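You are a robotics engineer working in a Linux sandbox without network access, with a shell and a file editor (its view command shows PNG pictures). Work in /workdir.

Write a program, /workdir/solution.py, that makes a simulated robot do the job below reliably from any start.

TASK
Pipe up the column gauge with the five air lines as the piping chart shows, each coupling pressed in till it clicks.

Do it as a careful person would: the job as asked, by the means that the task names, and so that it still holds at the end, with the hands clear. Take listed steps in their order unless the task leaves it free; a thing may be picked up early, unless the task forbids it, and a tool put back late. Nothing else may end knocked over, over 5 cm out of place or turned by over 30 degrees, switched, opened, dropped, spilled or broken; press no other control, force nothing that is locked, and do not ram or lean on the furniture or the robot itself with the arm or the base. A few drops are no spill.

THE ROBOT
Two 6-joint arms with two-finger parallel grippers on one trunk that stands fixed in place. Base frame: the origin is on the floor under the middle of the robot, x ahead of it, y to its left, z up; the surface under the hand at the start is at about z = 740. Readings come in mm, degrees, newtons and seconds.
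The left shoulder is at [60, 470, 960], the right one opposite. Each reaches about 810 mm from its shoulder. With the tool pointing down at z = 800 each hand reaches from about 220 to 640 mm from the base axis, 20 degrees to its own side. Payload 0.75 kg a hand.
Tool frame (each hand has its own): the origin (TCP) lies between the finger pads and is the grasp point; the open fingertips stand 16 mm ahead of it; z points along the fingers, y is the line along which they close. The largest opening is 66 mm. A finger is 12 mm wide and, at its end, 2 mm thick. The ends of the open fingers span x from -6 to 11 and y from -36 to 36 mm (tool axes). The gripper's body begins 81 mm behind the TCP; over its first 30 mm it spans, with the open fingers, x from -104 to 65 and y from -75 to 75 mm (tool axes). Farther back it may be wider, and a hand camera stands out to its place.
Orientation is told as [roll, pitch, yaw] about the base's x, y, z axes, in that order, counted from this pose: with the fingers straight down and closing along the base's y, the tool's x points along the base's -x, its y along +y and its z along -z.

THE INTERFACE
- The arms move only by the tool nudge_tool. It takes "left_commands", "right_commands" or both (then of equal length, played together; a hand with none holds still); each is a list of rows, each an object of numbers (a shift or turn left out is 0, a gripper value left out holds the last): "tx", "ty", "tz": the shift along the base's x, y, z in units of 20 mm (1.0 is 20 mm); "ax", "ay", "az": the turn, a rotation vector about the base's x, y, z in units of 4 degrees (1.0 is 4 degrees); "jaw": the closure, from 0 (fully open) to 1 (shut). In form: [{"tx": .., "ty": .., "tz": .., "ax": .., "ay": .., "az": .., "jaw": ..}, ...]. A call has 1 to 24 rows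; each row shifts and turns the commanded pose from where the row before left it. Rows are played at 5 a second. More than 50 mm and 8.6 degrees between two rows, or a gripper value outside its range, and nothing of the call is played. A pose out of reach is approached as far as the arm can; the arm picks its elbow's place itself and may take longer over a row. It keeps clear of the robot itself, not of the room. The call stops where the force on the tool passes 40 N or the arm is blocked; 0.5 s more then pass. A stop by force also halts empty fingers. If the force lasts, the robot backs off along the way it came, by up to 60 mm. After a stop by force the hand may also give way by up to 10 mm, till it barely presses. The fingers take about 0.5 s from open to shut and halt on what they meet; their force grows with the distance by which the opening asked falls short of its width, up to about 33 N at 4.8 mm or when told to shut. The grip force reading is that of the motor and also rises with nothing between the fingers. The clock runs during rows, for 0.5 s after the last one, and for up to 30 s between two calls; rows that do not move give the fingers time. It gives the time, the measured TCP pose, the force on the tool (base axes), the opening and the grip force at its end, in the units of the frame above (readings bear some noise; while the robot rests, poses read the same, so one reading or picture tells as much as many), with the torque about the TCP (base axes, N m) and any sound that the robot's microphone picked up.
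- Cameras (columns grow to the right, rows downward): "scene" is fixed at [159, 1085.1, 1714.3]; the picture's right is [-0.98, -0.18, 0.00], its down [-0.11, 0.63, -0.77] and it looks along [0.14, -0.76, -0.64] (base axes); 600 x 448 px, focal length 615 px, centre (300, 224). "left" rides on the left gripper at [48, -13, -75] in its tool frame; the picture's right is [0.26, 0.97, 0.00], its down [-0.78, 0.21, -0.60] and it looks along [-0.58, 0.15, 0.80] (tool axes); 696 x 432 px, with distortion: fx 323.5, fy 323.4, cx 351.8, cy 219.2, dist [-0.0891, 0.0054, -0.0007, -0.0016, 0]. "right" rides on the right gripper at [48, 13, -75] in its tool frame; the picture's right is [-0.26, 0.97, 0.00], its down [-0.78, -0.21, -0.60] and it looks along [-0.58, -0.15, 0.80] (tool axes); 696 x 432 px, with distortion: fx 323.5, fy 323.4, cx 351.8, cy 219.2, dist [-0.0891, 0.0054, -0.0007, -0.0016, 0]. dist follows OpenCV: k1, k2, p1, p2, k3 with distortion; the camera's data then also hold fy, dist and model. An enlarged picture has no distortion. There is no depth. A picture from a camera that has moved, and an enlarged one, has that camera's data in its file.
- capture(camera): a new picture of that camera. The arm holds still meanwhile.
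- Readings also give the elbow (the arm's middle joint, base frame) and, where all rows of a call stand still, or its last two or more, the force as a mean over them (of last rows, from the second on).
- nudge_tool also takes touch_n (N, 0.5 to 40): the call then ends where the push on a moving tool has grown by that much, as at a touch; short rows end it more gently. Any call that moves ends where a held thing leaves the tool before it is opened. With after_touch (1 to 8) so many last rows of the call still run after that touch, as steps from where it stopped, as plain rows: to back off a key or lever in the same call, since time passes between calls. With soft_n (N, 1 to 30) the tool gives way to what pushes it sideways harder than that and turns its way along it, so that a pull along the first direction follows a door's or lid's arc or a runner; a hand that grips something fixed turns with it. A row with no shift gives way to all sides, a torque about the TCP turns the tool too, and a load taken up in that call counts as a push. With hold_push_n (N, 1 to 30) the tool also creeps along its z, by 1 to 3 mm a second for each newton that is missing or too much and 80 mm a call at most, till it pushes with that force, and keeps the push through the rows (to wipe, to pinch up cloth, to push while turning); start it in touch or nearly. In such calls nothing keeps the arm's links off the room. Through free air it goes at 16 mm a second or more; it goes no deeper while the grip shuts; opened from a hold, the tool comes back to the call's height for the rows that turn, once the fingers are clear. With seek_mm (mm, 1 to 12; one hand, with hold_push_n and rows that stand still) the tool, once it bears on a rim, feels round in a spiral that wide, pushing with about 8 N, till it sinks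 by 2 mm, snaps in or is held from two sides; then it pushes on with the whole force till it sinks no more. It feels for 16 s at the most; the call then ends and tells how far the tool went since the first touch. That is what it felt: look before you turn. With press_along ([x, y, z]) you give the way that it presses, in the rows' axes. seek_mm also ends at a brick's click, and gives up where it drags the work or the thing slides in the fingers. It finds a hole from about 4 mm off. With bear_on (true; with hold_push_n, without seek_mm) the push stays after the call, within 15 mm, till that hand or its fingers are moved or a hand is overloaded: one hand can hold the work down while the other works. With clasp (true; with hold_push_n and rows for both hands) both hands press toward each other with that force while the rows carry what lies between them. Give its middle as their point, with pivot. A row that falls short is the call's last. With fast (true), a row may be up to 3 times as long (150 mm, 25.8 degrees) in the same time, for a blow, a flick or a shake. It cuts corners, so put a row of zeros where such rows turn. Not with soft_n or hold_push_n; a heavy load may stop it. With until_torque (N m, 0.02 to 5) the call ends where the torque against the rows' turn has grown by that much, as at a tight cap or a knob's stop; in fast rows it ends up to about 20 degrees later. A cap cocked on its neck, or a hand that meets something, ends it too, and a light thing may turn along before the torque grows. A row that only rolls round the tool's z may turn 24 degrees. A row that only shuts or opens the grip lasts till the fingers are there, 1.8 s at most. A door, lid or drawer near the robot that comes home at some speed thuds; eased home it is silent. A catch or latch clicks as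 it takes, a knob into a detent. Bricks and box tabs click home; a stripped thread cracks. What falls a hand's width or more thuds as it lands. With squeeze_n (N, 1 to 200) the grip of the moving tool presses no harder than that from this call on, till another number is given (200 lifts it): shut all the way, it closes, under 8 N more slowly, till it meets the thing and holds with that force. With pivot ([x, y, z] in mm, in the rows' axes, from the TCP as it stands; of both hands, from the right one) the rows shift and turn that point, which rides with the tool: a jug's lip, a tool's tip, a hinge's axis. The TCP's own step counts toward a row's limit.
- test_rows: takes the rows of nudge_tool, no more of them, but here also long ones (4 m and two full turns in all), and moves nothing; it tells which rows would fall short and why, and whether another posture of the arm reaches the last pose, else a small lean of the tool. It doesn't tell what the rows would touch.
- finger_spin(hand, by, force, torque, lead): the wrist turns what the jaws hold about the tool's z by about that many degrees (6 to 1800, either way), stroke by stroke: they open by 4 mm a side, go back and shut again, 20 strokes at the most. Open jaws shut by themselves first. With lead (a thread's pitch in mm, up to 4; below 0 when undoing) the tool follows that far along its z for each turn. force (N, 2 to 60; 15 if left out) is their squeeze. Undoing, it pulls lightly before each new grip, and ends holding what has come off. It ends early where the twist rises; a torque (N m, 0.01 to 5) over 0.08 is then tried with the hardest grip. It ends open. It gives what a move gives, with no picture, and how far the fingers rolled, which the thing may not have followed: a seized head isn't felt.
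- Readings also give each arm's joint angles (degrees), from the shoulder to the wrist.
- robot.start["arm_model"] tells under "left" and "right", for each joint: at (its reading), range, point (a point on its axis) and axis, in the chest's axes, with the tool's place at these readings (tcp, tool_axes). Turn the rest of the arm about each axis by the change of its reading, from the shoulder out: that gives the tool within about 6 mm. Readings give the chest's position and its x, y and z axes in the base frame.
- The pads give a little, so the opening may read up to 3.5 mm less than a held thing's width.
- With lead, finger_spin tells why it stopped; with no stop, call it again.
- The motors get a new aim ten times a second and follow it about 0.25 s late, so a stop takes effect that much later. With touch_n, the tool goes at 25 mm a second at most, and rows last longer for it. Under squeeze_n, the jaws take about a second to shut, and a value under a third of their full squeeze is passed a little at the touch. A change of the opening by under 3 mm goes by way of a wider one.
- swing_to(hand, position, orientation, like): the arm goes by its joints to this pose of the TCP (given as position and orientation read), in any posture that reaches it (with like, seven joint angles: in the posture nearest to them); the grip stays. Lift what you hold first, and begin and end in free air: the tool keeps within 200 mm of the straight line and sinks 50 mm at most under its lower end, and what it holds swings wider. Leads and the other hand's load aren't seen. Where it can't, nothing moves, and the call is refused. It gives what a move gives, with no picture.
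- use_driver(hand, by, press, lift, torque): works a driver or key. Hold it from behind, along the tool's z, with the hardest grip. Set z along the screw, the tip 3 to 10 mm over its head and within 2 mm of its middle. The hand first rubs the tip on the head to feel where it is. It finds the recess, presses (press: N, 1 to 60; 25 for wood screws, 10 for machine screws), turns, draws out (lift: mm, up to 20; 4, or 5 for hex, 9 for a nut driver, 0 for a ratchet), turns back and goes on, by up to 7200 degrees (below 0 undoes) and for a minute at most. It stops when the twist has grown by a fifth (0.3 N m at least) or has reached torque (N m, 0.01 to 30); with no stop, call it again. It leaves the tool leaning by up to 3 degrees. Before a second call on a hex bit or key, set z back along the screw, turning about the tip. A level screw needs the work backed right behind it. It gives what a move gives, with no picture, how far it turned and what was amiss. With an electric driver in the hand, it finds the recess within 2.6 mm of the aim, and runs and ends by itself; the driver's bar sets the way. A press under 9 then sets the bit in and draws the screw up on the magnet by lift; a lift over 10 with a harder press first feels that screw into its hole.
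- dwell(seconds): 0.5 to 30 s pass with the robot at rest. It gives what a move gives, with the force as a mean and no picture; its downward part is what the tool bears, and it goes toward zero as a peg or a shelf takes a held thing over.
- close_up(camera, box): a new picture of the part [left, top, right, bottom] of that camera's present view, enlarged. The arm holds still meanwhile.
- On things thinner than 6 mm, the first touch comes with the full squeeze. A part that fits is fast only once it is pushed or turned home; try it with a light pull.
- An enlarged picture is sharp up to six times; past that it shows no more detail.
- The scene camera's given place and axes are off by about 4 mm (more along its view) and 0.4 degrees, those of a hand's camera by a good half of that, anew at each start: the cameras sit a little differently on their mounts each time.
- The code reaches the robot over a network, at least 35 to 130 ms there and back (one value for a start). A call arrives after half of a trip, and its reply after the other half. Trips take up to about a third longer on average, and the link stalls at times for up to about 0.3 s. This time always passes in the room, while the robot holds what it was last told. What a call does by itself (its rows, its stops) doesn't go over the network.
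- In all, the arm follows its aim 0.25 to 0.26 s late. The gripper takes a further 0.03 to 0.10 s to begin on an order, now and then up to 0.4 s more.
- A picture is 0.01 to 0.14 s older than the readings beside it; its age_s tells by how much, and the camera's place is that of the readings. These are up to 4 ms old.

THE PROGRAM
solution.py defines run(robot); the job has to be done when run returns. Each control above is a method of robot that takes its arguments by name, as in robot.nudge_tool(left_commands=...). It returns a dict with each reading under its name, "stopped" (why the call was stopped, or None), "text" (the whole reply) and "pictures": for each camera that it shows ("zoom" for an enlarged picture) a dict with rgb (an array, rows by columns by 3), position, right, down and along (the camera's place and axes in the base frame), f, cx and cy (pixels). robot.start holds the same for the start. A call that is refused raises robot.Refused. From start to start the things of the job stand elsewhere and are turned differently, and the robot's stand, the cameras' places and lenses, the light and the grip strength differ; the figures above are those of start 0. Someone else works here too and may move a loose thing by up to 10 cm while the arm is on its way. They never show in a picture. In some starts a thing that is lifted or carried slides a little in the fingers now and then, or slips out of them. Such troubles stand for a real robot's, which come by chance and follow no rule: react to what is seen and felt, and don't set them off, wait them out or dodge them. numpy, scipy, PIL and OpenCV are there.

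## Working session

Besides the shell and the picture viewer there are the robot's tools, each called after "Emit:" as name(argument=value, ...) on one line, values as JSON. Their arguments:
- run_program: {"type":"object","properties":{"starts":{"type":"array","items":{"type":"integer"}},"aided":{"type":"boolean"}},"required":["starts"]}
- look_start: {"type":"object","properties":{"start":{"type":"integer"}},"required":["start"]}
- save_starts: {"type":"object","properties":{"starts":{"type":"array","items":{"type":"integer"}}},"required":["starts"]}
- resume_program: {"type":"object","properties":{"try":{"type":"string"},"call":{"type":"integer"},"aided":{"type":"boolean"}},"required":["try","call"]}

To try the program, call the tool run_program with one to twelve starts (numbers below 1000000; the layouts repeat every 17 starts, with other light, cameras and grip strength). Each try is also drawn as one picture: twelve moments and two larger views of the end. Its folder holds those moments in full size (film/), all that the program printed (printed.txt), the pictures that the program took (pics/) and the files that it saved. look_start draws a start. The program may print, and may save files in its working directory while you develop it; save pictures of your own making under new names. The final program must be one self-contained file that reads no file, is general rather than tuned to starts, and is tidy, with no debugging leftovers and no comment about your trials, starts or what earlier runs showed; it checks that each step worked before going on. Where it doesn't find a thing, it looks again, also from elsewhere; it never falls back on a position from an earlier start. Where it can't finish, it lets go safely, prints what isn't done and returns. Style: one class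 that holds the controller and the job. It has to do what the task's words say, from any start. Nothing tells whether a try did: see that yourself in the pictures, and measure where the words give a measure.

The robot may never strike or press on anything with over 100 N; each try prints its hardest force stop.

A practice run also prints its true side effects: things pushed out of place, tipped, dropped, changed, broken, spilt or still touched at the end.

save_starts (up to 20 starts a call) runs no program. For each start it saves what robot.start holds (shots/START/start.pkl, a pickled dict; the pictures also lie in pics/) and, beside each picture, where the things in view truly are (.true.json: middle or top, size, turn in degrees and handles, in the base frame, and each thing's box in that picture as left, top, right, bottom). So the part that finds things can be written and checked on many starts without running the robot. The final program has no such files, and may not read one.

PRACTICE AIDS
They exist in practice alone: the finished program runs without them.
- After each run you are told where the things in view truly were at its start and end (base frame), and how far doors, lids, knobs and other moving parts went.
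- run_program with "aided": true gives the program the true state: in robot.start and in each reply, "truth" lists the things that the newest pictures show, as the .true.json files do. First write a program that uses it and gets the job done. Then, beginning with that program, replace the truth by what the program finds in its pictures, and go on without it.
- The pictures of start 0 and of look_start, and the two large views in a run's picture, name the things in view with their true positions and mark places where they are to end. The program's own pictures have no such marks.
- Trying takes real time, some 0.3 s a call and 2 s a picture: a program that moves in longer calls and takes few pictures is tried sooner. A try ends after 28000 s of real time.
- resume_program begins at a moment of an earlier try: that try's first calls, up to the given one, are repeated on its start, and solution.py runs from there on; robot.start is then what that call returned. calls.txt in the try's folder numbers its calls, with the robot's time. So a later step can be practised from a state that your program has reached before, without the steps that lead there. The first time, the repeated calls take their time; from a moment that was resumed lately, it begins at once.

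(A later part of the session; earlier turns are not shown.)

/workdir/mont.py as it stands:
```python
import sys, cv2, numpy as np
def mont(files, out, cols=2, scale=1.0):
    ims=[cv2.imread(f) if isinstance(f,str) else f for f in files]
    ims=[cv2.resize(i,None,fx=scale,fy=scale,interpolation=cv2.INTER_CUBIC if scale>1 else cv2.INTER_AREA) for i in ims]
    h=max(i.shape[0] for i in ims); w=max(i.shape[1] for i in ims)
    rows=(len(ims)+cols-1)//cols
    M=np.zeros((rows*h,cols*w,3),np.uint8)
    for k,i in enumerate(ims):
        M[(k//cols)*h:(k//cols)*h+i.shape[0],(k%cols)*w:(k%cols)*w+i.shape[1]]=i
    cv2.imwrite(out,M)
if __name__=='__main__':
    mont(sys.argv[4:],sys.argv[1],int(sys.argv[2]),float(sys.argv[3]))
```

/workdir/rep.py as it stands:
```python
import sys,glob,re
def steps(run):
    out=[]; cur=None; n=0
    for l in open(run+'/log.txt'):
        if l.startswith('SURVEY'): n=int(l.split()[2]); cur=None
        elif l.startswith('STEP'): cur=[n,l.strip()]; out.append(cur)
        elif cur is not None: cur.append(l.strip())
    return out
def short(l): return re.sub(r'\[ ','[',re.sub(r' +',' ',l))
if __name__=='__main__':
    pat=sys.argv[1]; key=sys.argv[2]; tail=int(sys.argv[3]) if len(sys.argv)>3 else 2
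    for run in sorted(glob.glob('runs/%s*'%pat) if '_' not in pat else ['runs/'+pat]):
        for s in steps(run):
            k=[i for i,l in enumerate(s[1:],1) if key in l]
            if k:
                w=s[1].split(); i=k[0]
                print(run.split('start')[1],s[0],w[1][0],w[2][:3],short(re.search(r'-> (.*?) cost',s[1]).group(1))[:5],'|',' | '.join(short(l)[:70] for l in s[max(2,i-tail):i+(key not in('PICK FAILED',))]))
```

Emit:
run_program(starts=[330,331,332,333,334,335,336,337,338,339,340,341])

```text
start 330: the program ran to its end; ended at 987 s after 896 calls; force stops 0; side effects: none; picture: runs/040_start330/film.png
truly, at the start (base frame, mm): black air line middle [315.0, 355.0, 743.0]; black coupling middle [365.0, 518.0, 747.0], turned -19.0 degrees; black coupling middle [264.0, 191.0, 747.0], turned -20.0 degrees; blue air line middle [370.0, -323.0, 743.0]; blue coupling middle [383.0, -142.0, 747.0], turned -3.0 degrees; blue coupling middle [358.0, -504.0, 747.0], turned -5.0 degrees; yellow air line middle [374.0, -54.0, 744.0]; yellow coupling middle [299.0, 212.0, 747.0], turned 26.0 degrees; yellow coupling middle [382.0, -334.0, 747.0], turned -179.0 degrees; red air line middle [381.0, 98.0, 744.0]; red coupling middle [405.0, 303.0, 747.0], turned -14.0 degrees; red coupling middle [429.0, -103.0, 747.0], turned 20.0 degrees; green air line middle [316.0, -47.0, 742.0]; green coupling middle [328.0, 224.0, 747.0], turned -4.0 degrees; green coupling middle [305.0, -319.0, 747.0], turned -5.0 degrees
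truly, at the end (base frame, mm): black air line middle [522.0, 353.0, 868.0]; black coupling middle [490.0, 400.0, 789.0], turned 67.0 degrees; black coupling middle [490.0, 285.0, 789.0], turned -174.0 degrees; blue air line middle [484.0, 126.0, 818.0]; blue coupling middle [490.0, 230.0, 789.0], turned -3.0 degrees; blue coupling middle [490.0, 100.0, 789.0], turned -150.0 degrees; yellow air line middle [494.0, -118.0, 825.0]; yellow coupling middle [490.0, 40.0, 789.0], turned 94.0 degrees; yellow coupling middle [490.0, -285.0, 788.0], turned 118.0 degrees; red air line middle [527.0, -130.0, 870.0]; red coupling middle [490.0, -20.0, 789.0], turned 3.0 degrees; red coupling middle [490.0, -195.0, 789.0], turned -54.0 degrees; green air line middle [536.0, -214.0, 820.0]; green coupling middle [490.0, -80.0, 789.0], turned 5.0 degrees; green coupling middle [490.0, -375.0, 789.0], turned 153.0 degrees
RESULT 10 10 misses 1 0

start 331: the program ran to its end; ended at 865 s after 735 calls; force stops 0; side effects: none; picture: runs/040_start331/film.png
truly, at the start (base frame, mm): black air line middle [304.0, 216.0, 744.0]; black coupling middle [318.0, 387.0, 747.0], turned -5.0 degrees; black coupling middle [272.0, 49.0, 747.0], turned -109.0 degrees; blue air line middle [330.0, -295.0, 743.0]; blue coupling middle [316.0, -114.0, 747.0], turned 2.0 degrees; blue coupling middle [344.0, -476.0, 747.0], turned 2.0 degrees; yellow air line middle [474.0, 49.0, 742.0]; yellow coupling middle [481.0, 331.0, 747.0], turned -4.0 degrees; yellow coupling middle [467.0, -232.0, 747.0], turned -4.0 degrees; red air line middle [316.0, -52.0, 743.0]; red coupling middle [293.0, 158.0, 747.0], turned 22.0 degrees; red coupling middle [341.0, -262.0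, 747.0], turned 8.0 degrees; green air line middle [412.0, 58.0, 742.0]; green coupling middle [422.0, 330.0, 747.0], turned -5.0 degrees; green coupling middle [401.0, -213.0, 747.0], turned -5.0 degrees
truly, at the end (base frame, mm): black air line middle [559.0, 350.0, 877.0]; black coupling middle [540.0, 400.0, 790.0], turned 58.0 degrees; black coupling middle [540.0, 285.0, 790.0], turned -171.0 degrees; blue air line middle [567.0, 154.0, 875.0]; blue coupling middle [540.0, 230.0, 789.0], turned 9.0 degrees; blue coupling middle [540.0, 100.0, 789.0], turned -178.0 degrees; yellow air line middle [546.0, -147.0, 815.0]; yellow coupling middle [540.0, 40.0, 789.0], turned -43.0 degrees; yellow coupling middle [540.0, -285.0, 789.0], turned 168.0 degrees; red air line middle [578.0, -121.0, 882.0]; red coupling middle [540.0, -20.0, 789.0], turned -7.0 degrees; red coupling middle [540.0, -195.0, 789.0], turned 150.0 degrees; green air line middle [586.0, -258.0, 847.0]; green coupling middle [540.0, -80.0, 789.0], turned -2.0 degrees; green coupling middle [540.0, -375.0, 790.0], turned 174.0 degrees
RESULT 10 10 misses 0 0

start 332: the program ran to its end; ended at 865 s after 750 calls; force stops 0; side effects: none; picture: runs/040_start332/film.png
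truly, at the start (base frame, mm): black air line middle [334.0, 140.0, 743.0]; black coupling middle [343.0, 311.0, 747.0], turned -5.0 degrees; black coupling middle [334.0, -32.0, 747.0], turned 1.0 degrees; blue air line middle [392.0, -306.0, 745.0]; blue coupling middle [326.0, -138.0, 747.0], turned -69.0 degrees; blue coupling middle [466.0, -471.0, 747.0], turned 20.0 degrees; yellow air line middle [452.0, -38.0, 742.0]; yellow coupling middle [458.0, 244.0, 747.0], turned -4.0 degrees; yellow coupling middle [445.0, -319.0, 747.0], turned -4.0 degrees; red air line middle [366.0, -110.0, 744.0]; red coupling middle [440.0, 81.0, 747.0], turned 2.0 degrees; red coupling middle [347.0, -319.0, 747.0], turned 1.0 degrees; green air line middle [385.0, -72.0, 742.0]; green coupling middle [391.0, 199.0, 747.0], turned -4.0 degrees; green coupling middle [368.0, -341.0, 747.0], turned -7.0 degrees
truly, at the end (base frame, mm): black air line middle [557.0, 250.0, 877.0]; black coupling middle [540.0, 300.0, 789.0], turned 44.0 degrees; black coupling middle [540.0, 185.0, 789.0], turned -174.0 degrees; blue air line middle [567.0, 83.0, 871.0]; blue coupling middle [540.0, 130.0, 789.0], turned 4.0 degrees; blue coupling middle [540.0, 0.0, 789.0], turned -177.0 degrees; yellow air line middle [535.0, -240.0, 814.0]; yellow coupling middle [540.0, -60.0, 789.0], turned 3.0 degrees; yellow coupling middle [540.0, -385.0, 789.0], turned 158.0 degrees; red air line middle [548.0, -179.0, 851.0]; red coupling middle [540.0, -120.0, 789.0], turned -2.0 degrees; red coupling middle [540.0, -295.0, 789.0], turned 174.0 degrees; green air line middle [526.0, -351.0, 785.0]; green coupling middle [540.0, -180.0, 789.0], turned -59.0 degrees; green coupling middle [540.0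, -475.0, 789.0], turned 139.0 degrees
RESULT 10 10 misses 0 0

start 333: the program ran to its end; ended at 899 s after 771 calls; force stops 0; side effects: none; picture: runs/040_start333/film.png
truly, at the start (base frame, mm): black air line middle [330.0, 219.0, 743.0]; black coupling middle [328.0, 390.0, 747.0], turned -1.0 degrees; black coupling middle [333.0, 47.0, 747.0], turned -2.0 degrees; blue air line middle [342.0, -240.0, 743.0]; blue coupling middle [298.0, -64.0, 747.0], turned 9.0 degrees; blue coupling middle [381.0, -417.0, 747.0], turned 8.0 degrees; yellow air line middle [452.0, -98.0, 742.0]; yellow coupling middle [493.0, 176.0, 747.0], turned -24.0 degrees; yellow coupling middle [450.0, -378.0, 747.0], turned -2.0 degrees; red air line middle [365.0, 66.0, 743.0]; red coupling middle [369.0, 277.0, 747.0], turned -1.0 degrees; red coupling middle [334.0, -141.0, 747.0], turned -18.0 degrees; green air line middle [394.0, -20.0, 745.0]; green coupling middle [445.0, 246.0, 747.0], turned -13.0 degrees; green coupling middle [320.0, -280.0, 747.0], turned 157.0 degrees; piping chart middle [809.0, -335.0, 873.0], turned -84.0 degrees
truly, at the end (base frame, mm): black air line middle [567.0, 250.0, 872.0]; black coupling middle [540.0, 300.0, 789.0], turned 0.0 degrees; black coupling middle [540.0, 185.0, 789.0], turned -175.0 degrees; blue air line middle [555.0, 83.0, 876.0]; blue coupling middle [540.0, 130.0, 789.0], turned -6.0 degrees; blue coupling middle [540.0, 0.0, 789.0], turned -177.0 degrees; yellow air line middle [525.0, -250.0, 787.0]; yellow coupling middle [540.0, -60.0, 789.0], turned -58.0 degrees; yellow coupling middle [540.0, -385.0, 789.0], turned 155.0 degrees; red air line middle [572.0, -206.0, 888.0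]; red coupling middle [540.0, -120.0, 789.0], turned 29.0 degrees; red coupling middle [540.0, -295.0, 790.0], turned 162.0 degrees; green air line middle [548.0, -323.0, 821.0]; green coupling middle [540.0, -180.0, 789.0], turned 85.0 degrees; green coupling middle [540.0, -475.0, 789.0], turned 46.0 degrees
RESULT 10 10 misses 0 1

start 334: the program ran to its end; ended at 1467 s after 1217 calls; force stops 4, the hardest at 47 N; side effects: none; picture: runs/040_start334/film.png
truly, at the start (base frame, mm): black air line middle [432.0, 253.0, 743.0]; black coupling middle [443.0, 425.0, 747.0], turned -6.0 degrees; black coupling middle [421.0, 82.0, 747.0], turned -6.0 degrees; blue air line middle [383.0, -253.0, 744.0]; blue coupling middle [320.0, -83.0, 747.0], turned -77.0 degrees; blue coupling middle [447.0, -422.0, 747.0], turned 17.0 degrees; yellow air line middle [450.0, -11.0, 742.0]; yellow coupling middle [448.0, 270.0, 747.0], turned -2.0 degrees; yellow coupling middle [452.0, -293.0, 747.0], turned -2.0 degrees; red air line middle [347.0, -43.0, 743.0]; red coupling middle [351.0, 169.0, 747.0], turned -5.0 degrees; red coupling middle [327.0, -252.0, 747.0], turned -6.0 degrees; green air line middle [377.0, 14.0, 743.0]; green coupling middle [385.0, 286.0, 747.0], turned -4.0 degrees; green coupling middle [366.0, -257.0, 747.0], turned -155.0 degrees
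truly, at the end (base frame, mm): black air line middle [565.0, 299.0, 873.0]; black coupling middle [540.0, 350.0, 789.0], turned 41.0 degrees; black coupling middle [540.0, 235.0, 789.0], turned -179.0 degrees; blue air line middle [531.0, 64.0, 812.0]; blue coupling middle [540.0, 180.0, 790.0], turned 78.0 degrees; blue coupling middle [540.0, 50.0, 789.0], turned -133.0 degrees; yellow air line middle [530.0, -202.0, 787.0]; yellow coupling middle [540.0, -10.0, 789.0], turned -60.0 degrees; yellow coupling middle [540.0, -335.0, 789.0], turned 167.0 degrees; red air line middle [521.0, -109.0, 791.0]; red coupling middle [540.0, -245.0, 789.0], turned 37.0 degrees; red coupling middle [441.0, -62.0, 747.0], turned 96.0 degrees; green air line middle [526.0, -242.0, 798.0]; green coupling middle [540.0, -130.0, 789.0], turned 147.0 degrees; green coupling middle [540.0, -425.0, 790.0], turned -164.0 degrees
RESULT 10 9 misses 0 3

start 335: the program ran to its end; ended at 960 s after 885 calls; force stops 0; side effects: none; picture: runs/040_start335/film.png
truly, at the start (base frame, mm): black air line middle [286.0, 245.0, 743.0]; black coupling middle [284.0, 417.0, 747.0], turned -2.0 degrees; black coupling middle [288.0, 74.0, 747.0], turned -2.0 degrees; blue air line middle [405.0, -182.0, 745.0]; blue coupling middle [449.0, -8.0, 747.0], turned 166.0 degrees; blue coupling middle [386.0, -362.0, 747.0], turned -6.0 degrees; yellow air line middle [458.0, -18.0, 742.0]; yellow coupling middle [472.0, 263.0, 747.0], turned -5.0 degrees; yellow coupling middle [445.0, -299.0, 747.0], turned -5.0 degrees; red air line middle [399.0, 126.0, 744.0]; red coupling middle [351.0, 331.0, 747.0], turned 6.0 degrees; red coupling middle [436.0, -79.0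, 747.0], turned -178.0 degrees; green air line middle [392.0, 25.0, 742.0]; green coupling middle [430.0, 293.0, 747.0], turned -8.0 degrees; green coupling middle [354.0, -243.0, 747.0], turned -14.0 degrees
truly, at the end (base frame, mm): black air line middle [570.0, 352.0, 869.0]; black coupling middle [540.0, 400.0, 789.0], turned 26.0 degrees; black coupling middle [540.0, 285.0, 789.0], turned -175.0 degrees; blue air line middle [563.0, 153.0, 876.0]; blue coupling middle [540.0, 100.0, 789.0], turned -57.0 degrees; blue coupling middle [540.0, 230.0, 789.0], turned -144.0 degrees; yellow air line middle [559.0, -113.0, 817.0]; yellow coupling middle [540.0, 40.0, 789.0], turned 5.0 degrees; yellow coupling middle [540.0, -285.0, 789.0], turned -145.0 degrees; red air line middle [558.0, -98.0, 890.0]; red coupling middle [540.0, -20.0, 789.0], turned -174.0 degrees; red coupling middle [540.0, -195.0, 789.0], turned -1.0 degrees; green air line middle [532.0, -242.0, 808.0]; green coupling middle [540.0, -80.0, 789.0], turned -26.0 degrees; green coupling middle [540.0, -375.0, 790.0], turned 163.0 degrees
RESULT 10 10 misses 1 0

start 336: the program ran to its end; ended at 1092 s after 950 calls; force stops 0; side effects: none; picture: runs/040_start336/film.png
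truly, at the start (base frame, mm): black air line middle [368.0, 214.0, 743.0]; black coupling middle [354.0, 385.0, 747.0], turned 3.0 degrees; black coupling middle [382.0, 43.0, 747.0], turned -2.0 degrees; blue air line middle [342.0, -115.0, 745.0]; blue coupling middle [407.0, 26.0, 747.0], turned 121.0 degrees; blue coupling middle [363.0, -290.0, 747.0], turned 8.0 degrees; yellow air line middle [470.0, 0.0, 742.0]; yellow coupling middle [468.0, 282.0, 747.0], turned -2.0 degrees; yellow coupling middle [471.0, -281.0, 747.0], turned -2.0 degrees; red air line middle [314.0, 11.0, 744.0]; red coupling middle [282.0, 220.0, 747.0], turned 9.0 degrees; red coupling middle [315.0, -197.0, 747.0], turned 172.0 degrees; green air line middle [431.0, -54.0, 742.0]; green coupling middle [436.0, 217.0, 747.0], turned -4.0 degrees; green coupling middle [426.0, -326.0, 747.0], turned -4.0 degrees
truly, at the end (base frame, mm): black air line middle [561.0, 347.0, 876.0]; black coupling middle [540.0, 400.0, 789.0], turned 30.0 degrees; black coupling middle [540.0, 285.0, 789.0], turned -171.0 degrees; blue air line middle [533.0, 187.0, 802.0]; blue coupling middle [540.0, 230.0, 790.0], turned 34.0 degrees; blue coupling middle [540.0, 100.0, 790.0], turned 30.0 degrees; yellow air line middle [540.0, -163.0, 813.0]; yellow coupling middle [540.0, 40.0, 789.0], turned 136.0 degrees; yellow coupling middle [540.0, -285.0, 789.0], turned 168.0 degrees; red air line middle [546.0, -126.0, 815.0]; red coupling middle [540.0, -20.0, 789.0], turned 19.0 degrees; red coupling middle [540.0, -195.0, 789.0], turned 173.0 degrees; green air line middle [541.0, -217.0, 797.0]; green coupling middle [540.0, -80.0, 789.0], turned 31.0 degrees; green coupling middle [540.0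, -375.0, 789.0], turned 164.0 degrees
RESULT 10 10 misses 2 0

start 337: the program ran to its end; ended at 1015 s after 875 calls; force stops 0; side effects: none; picture: runs/040_start337/film.png
truly, at the start (base frame, mm): black air line middle [379.0, 209.0, 743.0]; black coupling middle [332.0, 374.0, 747.0], turned 14.0 degrees; black coupling middle [426.0, 44.0, 747.0], turned 13.0 degrees; blue air line middle [314.0, -273.0, 743.0]; blue coupling middle [285.0, -94.0, 747.0], turned 7.0 degrees; blue coupling middle [342.0, -453.0, 747.0], turned 7.0 degrees; yellow air line middle [449.0, -24.0, 742.0]; yellow coupling middle [441.0, 257.0, 747.0], turned -1.0 degrees; yellow coupling middle [458.0, -305.0, 747.0], turned -1.0 degrees; red air line middle [359.0, 54.0, 743.0]; red coupling middle [336.0, 264.0, 747.0], turned 5.0 degrees; red coupling middle [381.0, -157.0, 747.0], turned 5.0 degrees; green air line middle [384.0, -71.0, 742.0]; green coupling middle [373.0, 200.0, 747.0], turned -1.0 degrees; green coupling middle [395.0, -342.0, 747.0], turned 0.0 degrees
truly, at the end (base frame, mm): black air line middle [575.0, 332.0, 866.0]; black coupling middle [540.0, 400.0, 790.0], turned 20.0 degrees; black coupling middle [540.0, 285.0, 789.0], turned 177.0 degrees; blue air line middle [560.0, 151.0, 878.0]; blue coupling middle [540.0, 230.0, 789.0], turned -4.0 degrees; blue coupling middle [540.0, 100.0, 790.0], turned 173.0 degrees; yellow air line middle [514.0, -138.0, 788.0]; yellow coupling middle [540.0, 40.0, 789.0], turned -42.0 degrees; yellow coupling middle [540.0, -285.0, 790.0], turned 180.0 degrees; red air line middle [572.0, -105.0, 888.0]; red coupling middle [540.0, -20.0, 789.0], turned 9.0 degrees; red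 coupling middle [540.0, -195.0, 789.0], turned -177.0 degrees; green air line middle [531.0, -241.0, 806.0]; green coupling middle [540.0, -80.0, 789.0], turned -23.0 degrees; green coupling middle [540.0, -375.0, 790.0], turned 165.0 degrees
RESULT 10 10 misses 0 0

start 338: the program ran to its end; ended at 1122 s after 937 calls; force stops 0; side effects: none; picture: runs/040_start338/film.png
truly, at the start (base frame, mm): black air line middle [353.0, 243.0, 743.0]; black coupling middle [393.0, 410.0, 747.0], turned -17.0 degrees; black coupling middle [312.0, 77.0, 747.0], turned -8.0 degrees; blue air line middle [363.0, -239.0, 743.0]; blue coupling middle [325.0, -61.0, 747.0], turned 10.0 degrees; blue coupling middle [401.0, -416.0, 747.0], turned 10.0 degrees; yellow air line middle [441.0, -33.0, 743.0]; yellow coupling middle [446.0, 242.0, 747.0], turned 172.0 degrees; yellow coupling middle [454.0, -311.0, 747.0], turned 0.0 degrees; red air line middle [345.0, 35.0, 744.0]; red coupling middle [275.0, 232.0, 747.0], turned 31.0 degrees; red coupling middle [369.0, -173.0, 747.0], turned -176.0 degrees; green air line middle [444.0, 129.0, 743.0]; green coupling middle [452.0, 396.0, 747.0], turned -9.0 degrees; green coupling middle [414.0, -136.0, 747.0], turned -16.0 degrees
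truly, at the end (base frame, mm): black air line middle [567.0, 349.0, 871.0]; black coupling middle [540.0, 400.0, 789.0], turned 52.0 degrees; black coupling middle [540.0, 285.0, 789.0], turned -178.0 degrees; blue air line middle [568.0, 153.0, 874.0]; blue coupling middle [540.0, 230.0, 790.0], turned 3.0 degrees; blue coupling middle [540.0, 100.0, 789.0], turned 176.0 degrees; yellow air line middle [515.0, -135.0, 784.0]; yellow coupling middle [540.0, 40.0, 789.0], turned -44.0 degrees; yellow coupling middle [540.0, -285.0, 789.0], turned 177.0 degrees; red air line middle [578.0, -99.0, 881.0]; red coupling middle [540.0, -20.0, 789.0], turned 18.0 degrees; red coupling middle [540.0, -195.0, 789.0], turned -86.0 degrees; green air line middle [532.0, -211.0, 790.0]; green coupling middle [540.0, -80.0, 789.0], turned 3.0 degrees; green coupling middle [540.0, -375.0, 789.0], turned 164.0 degrees
RESULT 10 10 misses 0 0

start 339: the program ran to its end; ended at 1003 s after 875 calls; force stops 0; side effects: none; picture: runs/040_start339/film.png
truly, at the start (base frame, mm): black air line middle [420.0, 138.0, 743.0]; black coupling middle [451.0, 306.0, 747.0], turned -12.0 degrees; black coupling middle [408.0, -33.0, 747.0], turned 1.0 degrees; blue air line middle [319.0, -284.0, 743.0]; blue coupling middle [335.0, -103.0, 747.0], turned -7.0 degrees; blue coupling middle [302.0, -464.0, 747.0], turned -7.0 degrees; yellow air line middle [439.0, -55.0, 742.0]; yellow coupling middle [443.0, 227.0, 747.0], turned -5.0 degrees; yellow coupling middle [440.0, -336.0, 747.0], turned -1.0 degrees; red air line middle [359.0, 31.0, 743.0]; red coupling middle [342.0, 240.0, 747.0], turned -3.0 degrees; red coupling middle [380.0, -177.0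, 747.0], turned -4.0 degrees; green air line middle [370.0, -17.0, 743.0]; green coupling middle [397.0, 253.0, 747.0], turned -11.0 degrees; green coupling middle [339.0, -287.0, 747.0], turned -10.0 degrees
truly, at the end (base frame, mm): black air line middle [544.0, 263.0, 816.0]; black coupling middle [540.0, 235.0, 789.0], turned 9.0 degrees; black coupling middle [540.0, 350.0, 789.0], turned -78.0 degrees; blue air line middle [537.0, 81.0, 808.0]; blue coupling middle [540.0, 180.0, 789.0], turned 34.0 degrees; blue coupling middle [540.0, 50.0, 789.0], turned -165.0 degrees; yellow air line middle [546.0, -205.0, 809.0]; yellow coupling middle [540.0, -10.0, 789.0], turned -83.0 degrees; yellow coupling middle [540.0, -335.0, 790.0], turned 166.0 degrees; red air line middle [528.0, -113.0, 819.0]; red coupling middle [540.0, -70.0, 789.0], turned -26.0 degrees; red coupling middle [540.0, -245.0, 789.0], turned -126.0 degrees; green air line middle [536.0, -289.0, 805.0]; green coupling middle [540.0, -130.0, 789.0], turned 2.0 degrees; green coupling middle [540.0, -425.0, 789.0], turned 150.0 degrees
RESULT 10 10 misses 0 0

start 340: the program ran to its end; ended at 1271 s after 1077 calls; force stops 0; side effects: none; picture: runs/040_start340/film.png
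truly, at the start (base frame, mm): black air line middle [349.0, 240.0, 743.0]; black coupling middle [378.0, 409.0, 747.0], turned -12.0 degrees; black coupling middle [321.0, 71.0, 747.0], turned -12.0 degrees; blue air line middle [350.0, -181.0, 743.0]; blue coupling middle [328.0, -2.0, 747.0], turned 10.0 degrees; blue coupling middle [378.0, -359.0, 747.0], turned 2.0 degrees; yellow air line middle [421.0, -67.0, 742.0]; yellow coupling middle [441.0, 213.0, 747.0], turned -6.0 degrees; yellow coupling middle [411.0, -346.0, 747.0], turned -10.0 degrees; red air line middle [349.0, 23.0, 743.0]; red coupling middle [362.0, 234.0, 747.0], turned -7.0 degrees; red coupling middle [320.0, -185.0, 747.0], turned -99.0 degrees; green air line middle [439.0, 55.0, 744.0]; green coupling middle [482.0, 293.0, 747.0], turned -9.0 degrees; green coupling middle [280.0, -1.0, 747.0], turned 141.0 degrees
truly, at the end (base frame, mm): black air line middle [566.0, 347.0, 873.0]; black coupling middle [540.0, 400.0, 789.0], turned 21.0 degrees; black coupling middle [540.0, 285.0, 790.0], turned -180.0 degrees; blue air line middle [564.0, 149.0, 875.0]; blue coupling middle [540.0, 230.0, 789.0], turned 0.0 degrees; blue coupling middle [540.0, 100.0, 789.0], turned 144.0 degrees; yellow air line middle [528.0, -152.0, 815.0]; yellow coupling middle [540.0, 40.0, 789.0], turned -2.0 degrees; yellow coupling middle [540.0, -285.0, 789.0], turned 176.0 degrees; red air line middle [528.0, -138.0, 817.0]; red coupling middle [540.0, -20.0, 789.0], turned -13.0 degrees; red coupling middle [540.0, -195.0, 789.0], turned -86.0 degrees; green air line middle [502.0, -202.0, 802.0]; green coupling middle [540.0, -375.0, 789.0], turned -127.0 degrees; green coupling middle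 [540.0, -80.0, 789.0], turned 79.0 degrees
RESULT 10 10 misses 1 1

start 341: the program ran to its end; ended at 1062 s after 966 calls; force stops 0; side effects: none; picture: runs/040_start341/film.png
truly, at the start (base frame, mm): black air line middle [364.0, 326.0, 744.0]; black coupling middle [377.0, 497.0, 747.0], turned -5.0 degrees; black coupling middle [335.0, 158.0, 747.0], turned -27.0 degrees; blue air line middle [323.0, 1.0, 743.0]; blue coupling middle [289.0, 179.0, 747.0], turned 9.0 degrees; blue coupling middle [357.0, -177.0, 747.0], turned 9.0 degrees; yellow air line middle [432.0, 27.0, 742.0]; yellow coupling middle [468.0, 306.0, 747.0], turned -12.0 degrees; yellow coupling middle [397.0, -252.0, 747.0], turned -12.0 degrees; red air line middle [416.0, 214.0, 744.0]; red coupling middle [452.0, 422.0, 747.0], turned -14.0 degrees; red coupling middle [358.0, 12.0, 747.0], turned -61.0 degrees; green air line middle [380.0, 174.0, 742.0]; green coupling middle [331.0, 439.0, 747.0], turned 3.0 degrees; green coupling middle [405.0, -95.0, 747.0], turned 0.0 degrees
truly, at the end (base frame, mm): black air line middle [555.0, 444.0, 878.0]; black coupling middle [540.0, 500.0, 789.0], turned 1.0 degrees; black coupling middle [540.0, 385.0, 789.0], turned -157.0 degrees; blue air line middle [567.0, 247.0, 871.0]; blue coupling middle [540.0, 330.0, 789.0], turned 19.0 degrees; blue coupling middle [540.0, 200.0, 789.0], turned 161.0 degrees; yellow air line middle [602.0, -52.0, 861.0]; yellow coupling middle [540.0, 140.0, 790.0], turned 8.0 degrees; yellow coupling middle [540.0, -185.0, 789.0], turned 173.0 degrees; red air line middle [523.0, 33.0, 811.0]; red coupling middle [540.0, -95.0, 789.0], turned 23.0 degrees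; red coupling middle [540.0, 80.0, 789.0], turned -178.0 degrees; green air line middle [520.0, -82.0, 797.0]; green coupling middle [540.0, -275.0, 789.0], turned 18.0 degrees; green coupling middle [540.0, 20.0, 789.0], turned -179.0 degrees
RESULT 10 10 misses 0 0
```

```bash
cd /workdir; grep -nE "^STEP|STOP|HEARD|FAILED|SEATED|RESULT|swept|again|drawn|pulled|covered" runs/040_start334/log.txt | sed 's/  */ /g' | cut -c1-170
```

```text
5:STEP left black [413.6 83.5] -> A cost 11.9 rank 10.1 lean 33 skew 0 tilt 0 tail 0 az 5.9 ahead 130 drag None
48:STEP right yellow [ 453.3 -287.6] -> RING cost 19.0 rank 17.9 lean 33 skew 0 tilt 0 tail 0 az -9.1 ahead 130 drag [ 372.1 -520.1]
86:STEP left red [346.9 166. ] -> 2 cost 7.7 rank 57.9 lean 33 skew 0 tilt 0 tail 0 az -24.1 ahead 130 drag None
117:STEP left black [414.4 416.2] -> (array([323.2, 359.2]), 150) cost 47.8 rank 0.0 lean 18 skew 0 tilt 0 tail 0
126:STEP left black [326.3 353.1] -> BLOW cost 1.1 rank 0 lean 33 skew 0 tilt 0 tail 0 az 15.9 ahead 130 drag None
159:STEP right blue [ 454.8 -421.6] -> AIR cost 28.8 rank 55.0 lean 33 skew 0 tilt 0 tail 0 az 20.9 ahead 130 drag None
187:STEP right green [ 398.2 -208.8] -> WIDTH cost 23.2 rank 65.7 lean 33 skew 0 tilt 0 tail 0 az -29.1 ahead 130 drag [ 337.8 -560.7]
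226:STEP right red [ 351. -211.2] -> BORE cost 0.6 rank 98 lean 33 skew 0 tilt 0 tail 0 az -4.1 ahead 130 drag None
291: again 12.7
292: drawn [ 1.2 -0.5 31.9] [1.7, 1.8, -3.0] 12.7
300: PLUG FAILED 12.6
302:STEP right blue [ 427.5 -215. ] -> (array([293.3, 38.7]), -177) cost 100.4 rank 40.0 lean 0 skew 0 tilt 0 tail 0
312:STEP left blue [285.7 30.3] -> B cost 18.6 rank 0 lean 33 skew 17 tilt 0 tail 0 az 0.9 ahead 130 drag None
348:STEP right green [486.1 -51.8] -> (array([365.1, -80.2]), 118) cost 79.2 rank 0.0 lean 0 skew 0 tilt 20 tail 0
361: STOP call 752 stopped in row 15 (right hand): the force on the tool passed its limit at 40 N (the readings are from after th
364:STEP right yellow [439.1 -80.6] -> 1 cost 7.2 rank 36 lean 33 skew 6 tilt 0 tail 0 az 0.9 ahead 130 drag None
393:STEP right red [477.8 -77.2] -> (array([ 332.1, -200.7]), -147) cost 64.9 rank 0.0 lean -15 skew -10 tilt 0 tail 0
401: STOP call 848 stopped in row 7 (right hand): the force on the tool passed its limit at 47 N (the readings are from after the
403: HEARD call 849 thud
404: STOP call 851 stopped in row 2 (right hand): the force on the tool passed its limit at 40 N (the readings are from after the
405: STOP call 852 stopped in row 3 (right hand): the force on the tool passed its limit at 40 N (the readings are from after the
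406: HEARD call 852 pop
408:STEP right red [ 436. -114.8] -> BORE cost 16.5 rank 18 lean 33 skew 0 tilt 0 tail 0 az -19.1 ahead 130 drag None
436:SEATED B*:0.35 AIR*:0.06 1*:0.29 2*:0.37 3:0.34
437:SEATED BLOW*:0.32 A*:0.34 B*:0.36
438:SEATED BORE*:0.38 RING*:0.36 WIDTH*:0.39
439:SEATED AIR*:0.19 1*:0.14 2*:0.37 3:0.43 BORE*:0.37
441:STEP right green [467.7 -25.9] -> (array([ 330.8, -120.7]), 125) cost 48.4 rank 15.0 lean -15 skew 0 tilt 0 tail 0
449: HEARD call 946 thud
451:STEP right green [ 321.8 -120.2] -> 3 cost 0.0 rank 0 lean 33 skew 0 tilt 0 tail 0 az 0.9 ahead 130 drag None
461: covered 0.89
466: covered 0.78
469: swept -1
475: swept 1
479: covered 0.75
482: swept -1
489: PLUG FAILED 12.7
491:STEP right green [338.4 -51.9] -> 3 cost 16.1 rank 0 lean 33 skew 0 tilt 0 tail 0 az -14.1 ahead 130 drag None
507: covered 0.77
514: swept -1
520: swept 1
526: swept -1
531: covered 0.71
556:SEATED B*:0.34 AIR*:0.08 1*:0.28 2*:0.81 3*:0.16
557:SEATED BLOW*:0.32 A*:0.33 B*:0.35
558:SEATED BORE*:0.37 RING*:0.22 WIDTH*:0.40
559:SEATED AIR*:0.18 1*:0.16 2:0.60 3*:0.16 BORE*:0.37
561:RESULT 10 9 misses 0 3
```

```bash
cd /workdir; sed -n '226,301p' runs/040_start334/log.txt | sed 's/  */ /g' | cut -c1-130 | grep -v "^ pr\| in \[" ; echo ...; sed -n '347,363p;392,450p' runs/040_start334/log.txt | sed 's/  */ /g' | cut -c1-200 | grep -v "^ pr\| in \["; ls runs/040_start334 | grep -E "map|scene" | tr '\n' ' '
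```

```text
STEP right red [ 351. -211.2] -> BORE cost 0.6 rank 98 lean 33 skew 0 tilt 0 tail 0 az -4.1 ahead 130 drag None
 lying 1.00 [ 4.1 -4.7 0. ]
 fit 0.95 [ 0.4 -0.2 -1.8] -1.4
 down miss [0.1 0.3 0.1] 0
 fit 0.82 [-2.9 1.6 -0.6] 0.2
 down miss [ 1.1 -0.1 -0.2] 0
 touch [-1.7 -1. 1.3] True [2.4, 2.3, 3.2]
 width 12.9
 held 0.75 [ 4.4 -0. 14.4] [ 0.8 58.4 -0.4]
 nut 0.81 [-1. 2.6 0.1] [ 0.2 -2.1 2.7]
 port off [-5.2 6.5 -3. ] [-1.1 1.4 -1.3]
 down miss [-0.2 0.3 0.1] 0
 drift 0.71 [-0.2 -0.1 0.5] [-0.2 1. -0. ]
 nut 0.86 [1.4 0.2 1.1] [-0.6 -0.8 3.8]
 down miss [ 0.5 -0.5 0.6] 1
 seek False [ -0.1 -0.7 -10.4] [5.7 3.3 5.9]
 held 0.62 [ 4.8 0.2 13. ] [-0.6 60.8 0.3]
 socket [ -2.2 0.8 -10. ] 2.0
 down miss [-0.2 -0.8 1.2] 0
 collar 0.72 [ 0.5 -1.4 -0.3] [0.7 0.5 0. ]
 down miss [ 0.6 -0. -0.2] 2
 down miss [ 0.3 0.6 -1.7] 3
 top [2.1 1. 0.2] [-2. -1.3 8.4]
 down miss [-0.9 -0.5 0.1] 1
 collar 0.78 [-0.2 -0.3 0.7] [1.1 0.6 0. ]
 down miss [-0.5 -0.3 -2.5] 1
 down miss [ 0.7 0.2 -1.9] 3
 top [0.1 0.5 0.6] [-1.4 -1.1 8.5]
 down miss [0.3 2.7 2.3] 0
 collar 0.74 [0.3 0.7 0.1] [0.6 0.6 0. ]
 down miss [ 0.6 -0.2 -2.5] 0
 down miss [-0.8 -0.7 -2.2] 3
 top [2. 0.5 0.2] [-0.3 -0.7 9. ]
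 down miss [2.1 0.7 2.2] 0
 collar 0.75 [ 0.1 -0.3 -0.8] [0.6 0.7 0. ]
 down miss [-0.8 0.4 -1.5] 0
 again 12.7
 drawn [ 1.2 -0.5 31.9] [1.7, 1.8, -3.0] 12.7
 held 0.77 [11.1 0.4 14.2] [-1.7 52.4 0.8]
 down miss [ 1. 2. -0.4] 3
 drift 0.71 [-0. -0. 0.] [ 0.1 -0.1 -0. ]
 nut 0.44 [-0.4 -1.5 1.4] [ 3.3 5. -0.9]
 nut 0.42 [-0.1 1.4 0.2] [ 0.8 -5.1 3. ]
 nut 0.54 [ 8.8 -1.8 -3.4] [0.9 1.3 3.7]
 nut 0.35 [11.6 -2.6 -6.2] [-1.9 2.2 2. ]
 PLUG FAILED 12.6
SURVEY call 631 t=773 real 1876 blu(428,-215,-94 s0.34 c8) yel(431,-53,76 s1.00 c30) red(334,-276,-145 s1.00 c30) gre(492,-105,51 
...
SURVEY call 729 t=889 real 2129 yel(464,-75,37 s0.49 c9) red(443,-71,-140 s0.64 c9) gre(486,-52,-107 s0.90 c16) yel>red gre>red
STEP right green [486.1 -51.8] -> (array([365.1, -80.2]), 118) cost 79.2 rank 0.0 lean 0 skew 0 tilt 20 tail 0
 lying 0.98 [ 6.7 -4.3 0. ]
 fit 0.86 [-1.1 1.9 5.4] 6.4
 down miss [-0.9 -1.7 -2.9] 0
 fit 0.84 [-1.4 0.9 -2.4] 0.7
 down miss [0.1 1.4 1.1] 0
 rake down [-3.1 0.8 5.2] False [-2.8, -2.0, 0.3]
 rake down [-2.7 0.8 5.2] False [-3.4, -2.5, 2.0]
 rake down [-2.5 0.7 5.6] True [-7.3, -6.2, 6.0]
 rake out [-25.5 -5.8 -1.4] [6.1, 4.5, 2.0]
 touch [-2.6 1.2 0.5] False [-2.8, -4.1, 1.8]
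 width 14.1
 STOP call 752 stopped in row 15 (right hand): the force on the tool passed its limit at 40 N (the readings are from after th
 travel False [ 73.6 -4.9 -12. ] [-4.3 -0.6 53.3] [46.2, 43.8, 0.0, 61.3, -4.2, 75.8, 56.1]
SURVEY call 767 t=937 real 2249 yel(439,-81,56 s0.61 c30) red(482,-73,-136 s0.83 c17) gre(463,-35,-102 s0.55 c30)
SURVEY call 829 t=1013 real 2406 red(478,-77,-136 s0.79 c17) gre(450,-42,-106 s0.92 c30)
STEP right red [477.8 -77.2] -> (array([ 332.1, -200.7]), -147) cost 64.9 rank 0.0 lean -15 skew -10 tilt 0 tail 0
 lying 0.80 [ 2.5 -3.9 0. ]
 fit 0.99 [2.4 1.4 1.5] -0.4
 down miss [-1. -1. -1.5] 0
 fit 0.95 [-1.8 1.6 -1. ] -0.0
 down miss [ 0.5 -0.1 2.4] 3
 touch [ 1.3 0.3 -0. ] False [-2.9, -3.0, 3.9]
 width 12.8
 STOP call 848 stopped in row 7 (right hand): the force on the tool passed its limit at 47 N (the readings are from after the
 travel False [114.9 75.7 -7.5] [ 2.2 -2.2 2.1] [43.4, 29.3, 0.0, 88.5, -6.5, 45.1, 22.7]
 HEARD call 849 thud
 STOP call 851 stopped in row 2 (right hand): the force on the tool passed its limit at 40 N (the readings are from after the
 STOP call 852 stopped in row 3 (right hand): the force on the tool passed its limit at 40 N (the readings are from after the
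 HEARD call 852 pop
SURVEY call 863 t=1051 real 2508 red(436,-115,-7 s1.00 c30) gre(465,-19,-122 s1.00 c30)
STEP right red [ 436. -114.8] -> BORE cost 16.5 rank 18 lean 33 skew 0 tilt 0 tail 0 az -19.1 ahead 130 drag None
 lying 1.00 [-2.5 -1.6 0. ]
 fit 0.77 [ 1. -0.5 -4.4] 2.1
 down miss [-0.3 -0.1 2.7] 2
 fit 0.71 [-4.4 2.3 2.4] -0.1
 down miss [-0.1 1.2 0.3] 1
 touch [-0. -0.5 2.6] True [0.2, -0.8, 4.4]
 width 12.8
 held 0.79 [ 9.3 0. 13.2] [ 1.7 45.2 -0.8]
 nut 0.46 [ 1.9 -0.6 2.9] [-0.4 -2.1 0.5]
 nut 0.71 [1.5 0.1 4.5] [ 0.4 -1.6 2.7]
 port off [-3.8 4.2 2.3] [ 0.3 -0.9 3.9]
 down miss [-0.1 -1.3 0.2] 0
 drift 0.91 [-0.1 0. -0.2] [-0.3 -1.1 0. ]
 nut 0.57 [ 3.6 -1.4 -3.2] [-0.5 -0.7 1.4]
 down miss [0. 0.7 0.2] 1
SEATED B*:0.35 AIR*:0.06 1*:0.29 2*:0.37 3:0.34
SEATED BLOW*:0.32 A*:0.34 B*:0.36
SEATED BORE*:0.38 RING*:0.36 WIDTH*:0.39
SEATED AIR*:0.19 1*:0.14 2*:0.37 3:0.43 BORE*:0.37
SURVEY call 928 t=1126 real 2655 gre(468,-26,-141 s0.92 c30)
STEP right green [467.7 -25.9] -> (array([ 330.8, -120.7]), 125) cost 48.4 rank 15.0 lean -15 skew 0 tilt 0 tail 0
 lying 1.00 [ 3.3 -2.7 0. ]
 fit 0.92 [-0.3 0.4 2.9] 2.7
 down miss [ 1.4 -0.3 2.1] 1
 fit 0.97 [-1.6 1.6 -2.7] 0.5
 down miss [ 0.2 -1. 1.4] 2
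 touch [ 0.6 1.8 -0.5] False [-0.2, -1.4, 1.8]
 width 13.0
 HEARD call 946 thud
SURVEY call 964 t=1168 real 2740 gre(322,-120,169 s0.98 c30)
map022.jpg map104.jpg map1065.jpg map1217.jpg map175.jpg map235.jpg map269.jpg map331.jpg map387.jpg map470.jpg map631.jpg map665.jpg map729.jpg map767.jpg map829.jpg map863.jpg map928.jpg map964.jpg scene088.jpg scene1044.jpg scene159.jpg scene219.jpg scene371.jpg scene455.jpg scene611.jpg 
```

```bash
cd /workdir; cat ss.py | head -20; R=runs/040_start334; python3 mont.py v/m.jpg 1 1.0 $R/map631.jpg $R/map729.jpg $R/map829.jpg $R/map863.jpg $R/map928.jpg; sed -n '846,856p' $R/calls.txt | cut -c1-200
```

```text
import sys
from rep import steps,short
for a in sys.argv[1:]:
    run,n=a.split(':')
    for s in steps('runs/'+run.replace('s','_start')):
        if s[0]==int(n): print(a,short(s[1])[:100]); print('   '+' | '.join(short(l)[:80] for l in s[2:]))
846 1034.8 s nudge_tool
847 1037.0 s nudge_tool
848 1039.9 s nudge_tool
849 1041.0 s nudge_tool
850 1042.3 s nudge_tool
851 1043.4 s nudge_tool
852 1044.9 s nudge_tool
853 1046.1 s nudge_tool
854 1046.3 s close_up
855 1046.6 s close_up
856 1046.8 s close_up
```

View /workdir/v/m.jpg

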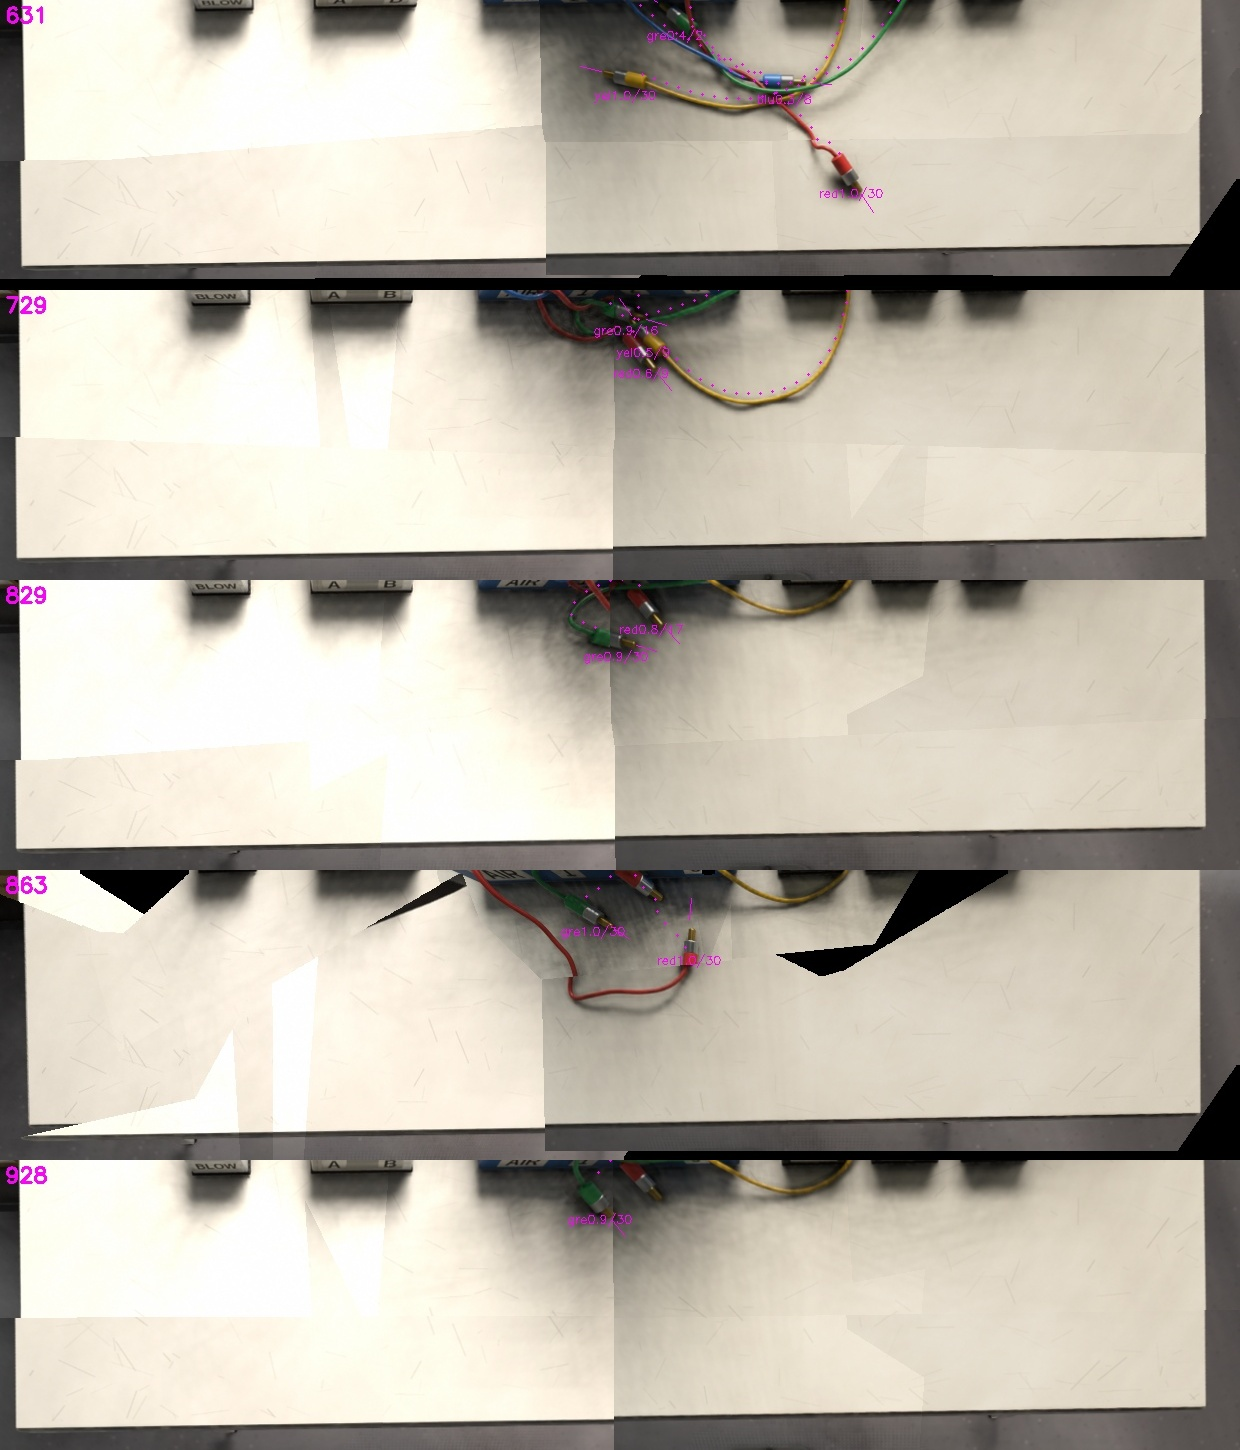

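```bash
cd /workdir; R=runs/040_start334; ls $R/film; ls $R/pics | grep -E "^(8[3-6]|9[12]).*png" | tr '\n' ' '; python3 mont.py v/m.jpg 3 0.9 $R/scene611.jpg $(ls $R/film/0[789]*) $R/pics/85[4-7]_zoom.png $R/scene1044.jpg
```

```text
00_0s.png
01_48s.png
02_94s.png
03_151s.png
04_233s.png
05_360s.png
06_500s.png
07_661s.png
08_813s.png
09_1002s.png
10_1236s.png
11_1467s.png
835_zoom.png 844_zoom.png 846_zoom.png 849_zoom.png 913_zoom.png 914_zoom.png 915_zoom.png 916_zoom.png 919_zoom.png 920_zoom.png 921_zoom.png 922_zoom.png 926_zoom.png [ WARN:0@0.028] global loadsave.cpp:275 findDecoder imread_('runs/040_start334/pics/85[4-7]_zoom.png'): can't open/read file: check file path/integrity
Traceback (most recent call last):
  File "/workdir/mont.py", line 12, in <module>
    mont(sys.argv[4:],sys.argv[1],int(sys.argv[2]),float(sys.argv[3]))
    ~~~~^^^^^^^^^^^^^^^^^^^^^^^^^^^^^^^^^^^^^^^^^^^^^^^^^^^^^^^^^^^^^^
  File "/workdir/mont.py", line 4, in mont
    ims=[cv2.resize(i,None,fx=scale,fy=scale,interpolation=cv2.INTER_CUBIC if scale>1 else cv2.INTER_AREA) for i in ims]
         ~~~~~~~~~~^^^^^^^^^^^^^^^^^^^^^^^^^^^^^^^^^^^^^^^^^^^^^^^^^^^^^^^^^^^^^^^^^^^^^^^^^^^^^^^^^^^^^^^
cv2.error: OpenCV(4.12.0) /io/opencv/modules/imgproc/src/resize.cpp:4208: error: (-215:Assertion failed) !ssize.empty() in function 'resize'
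```

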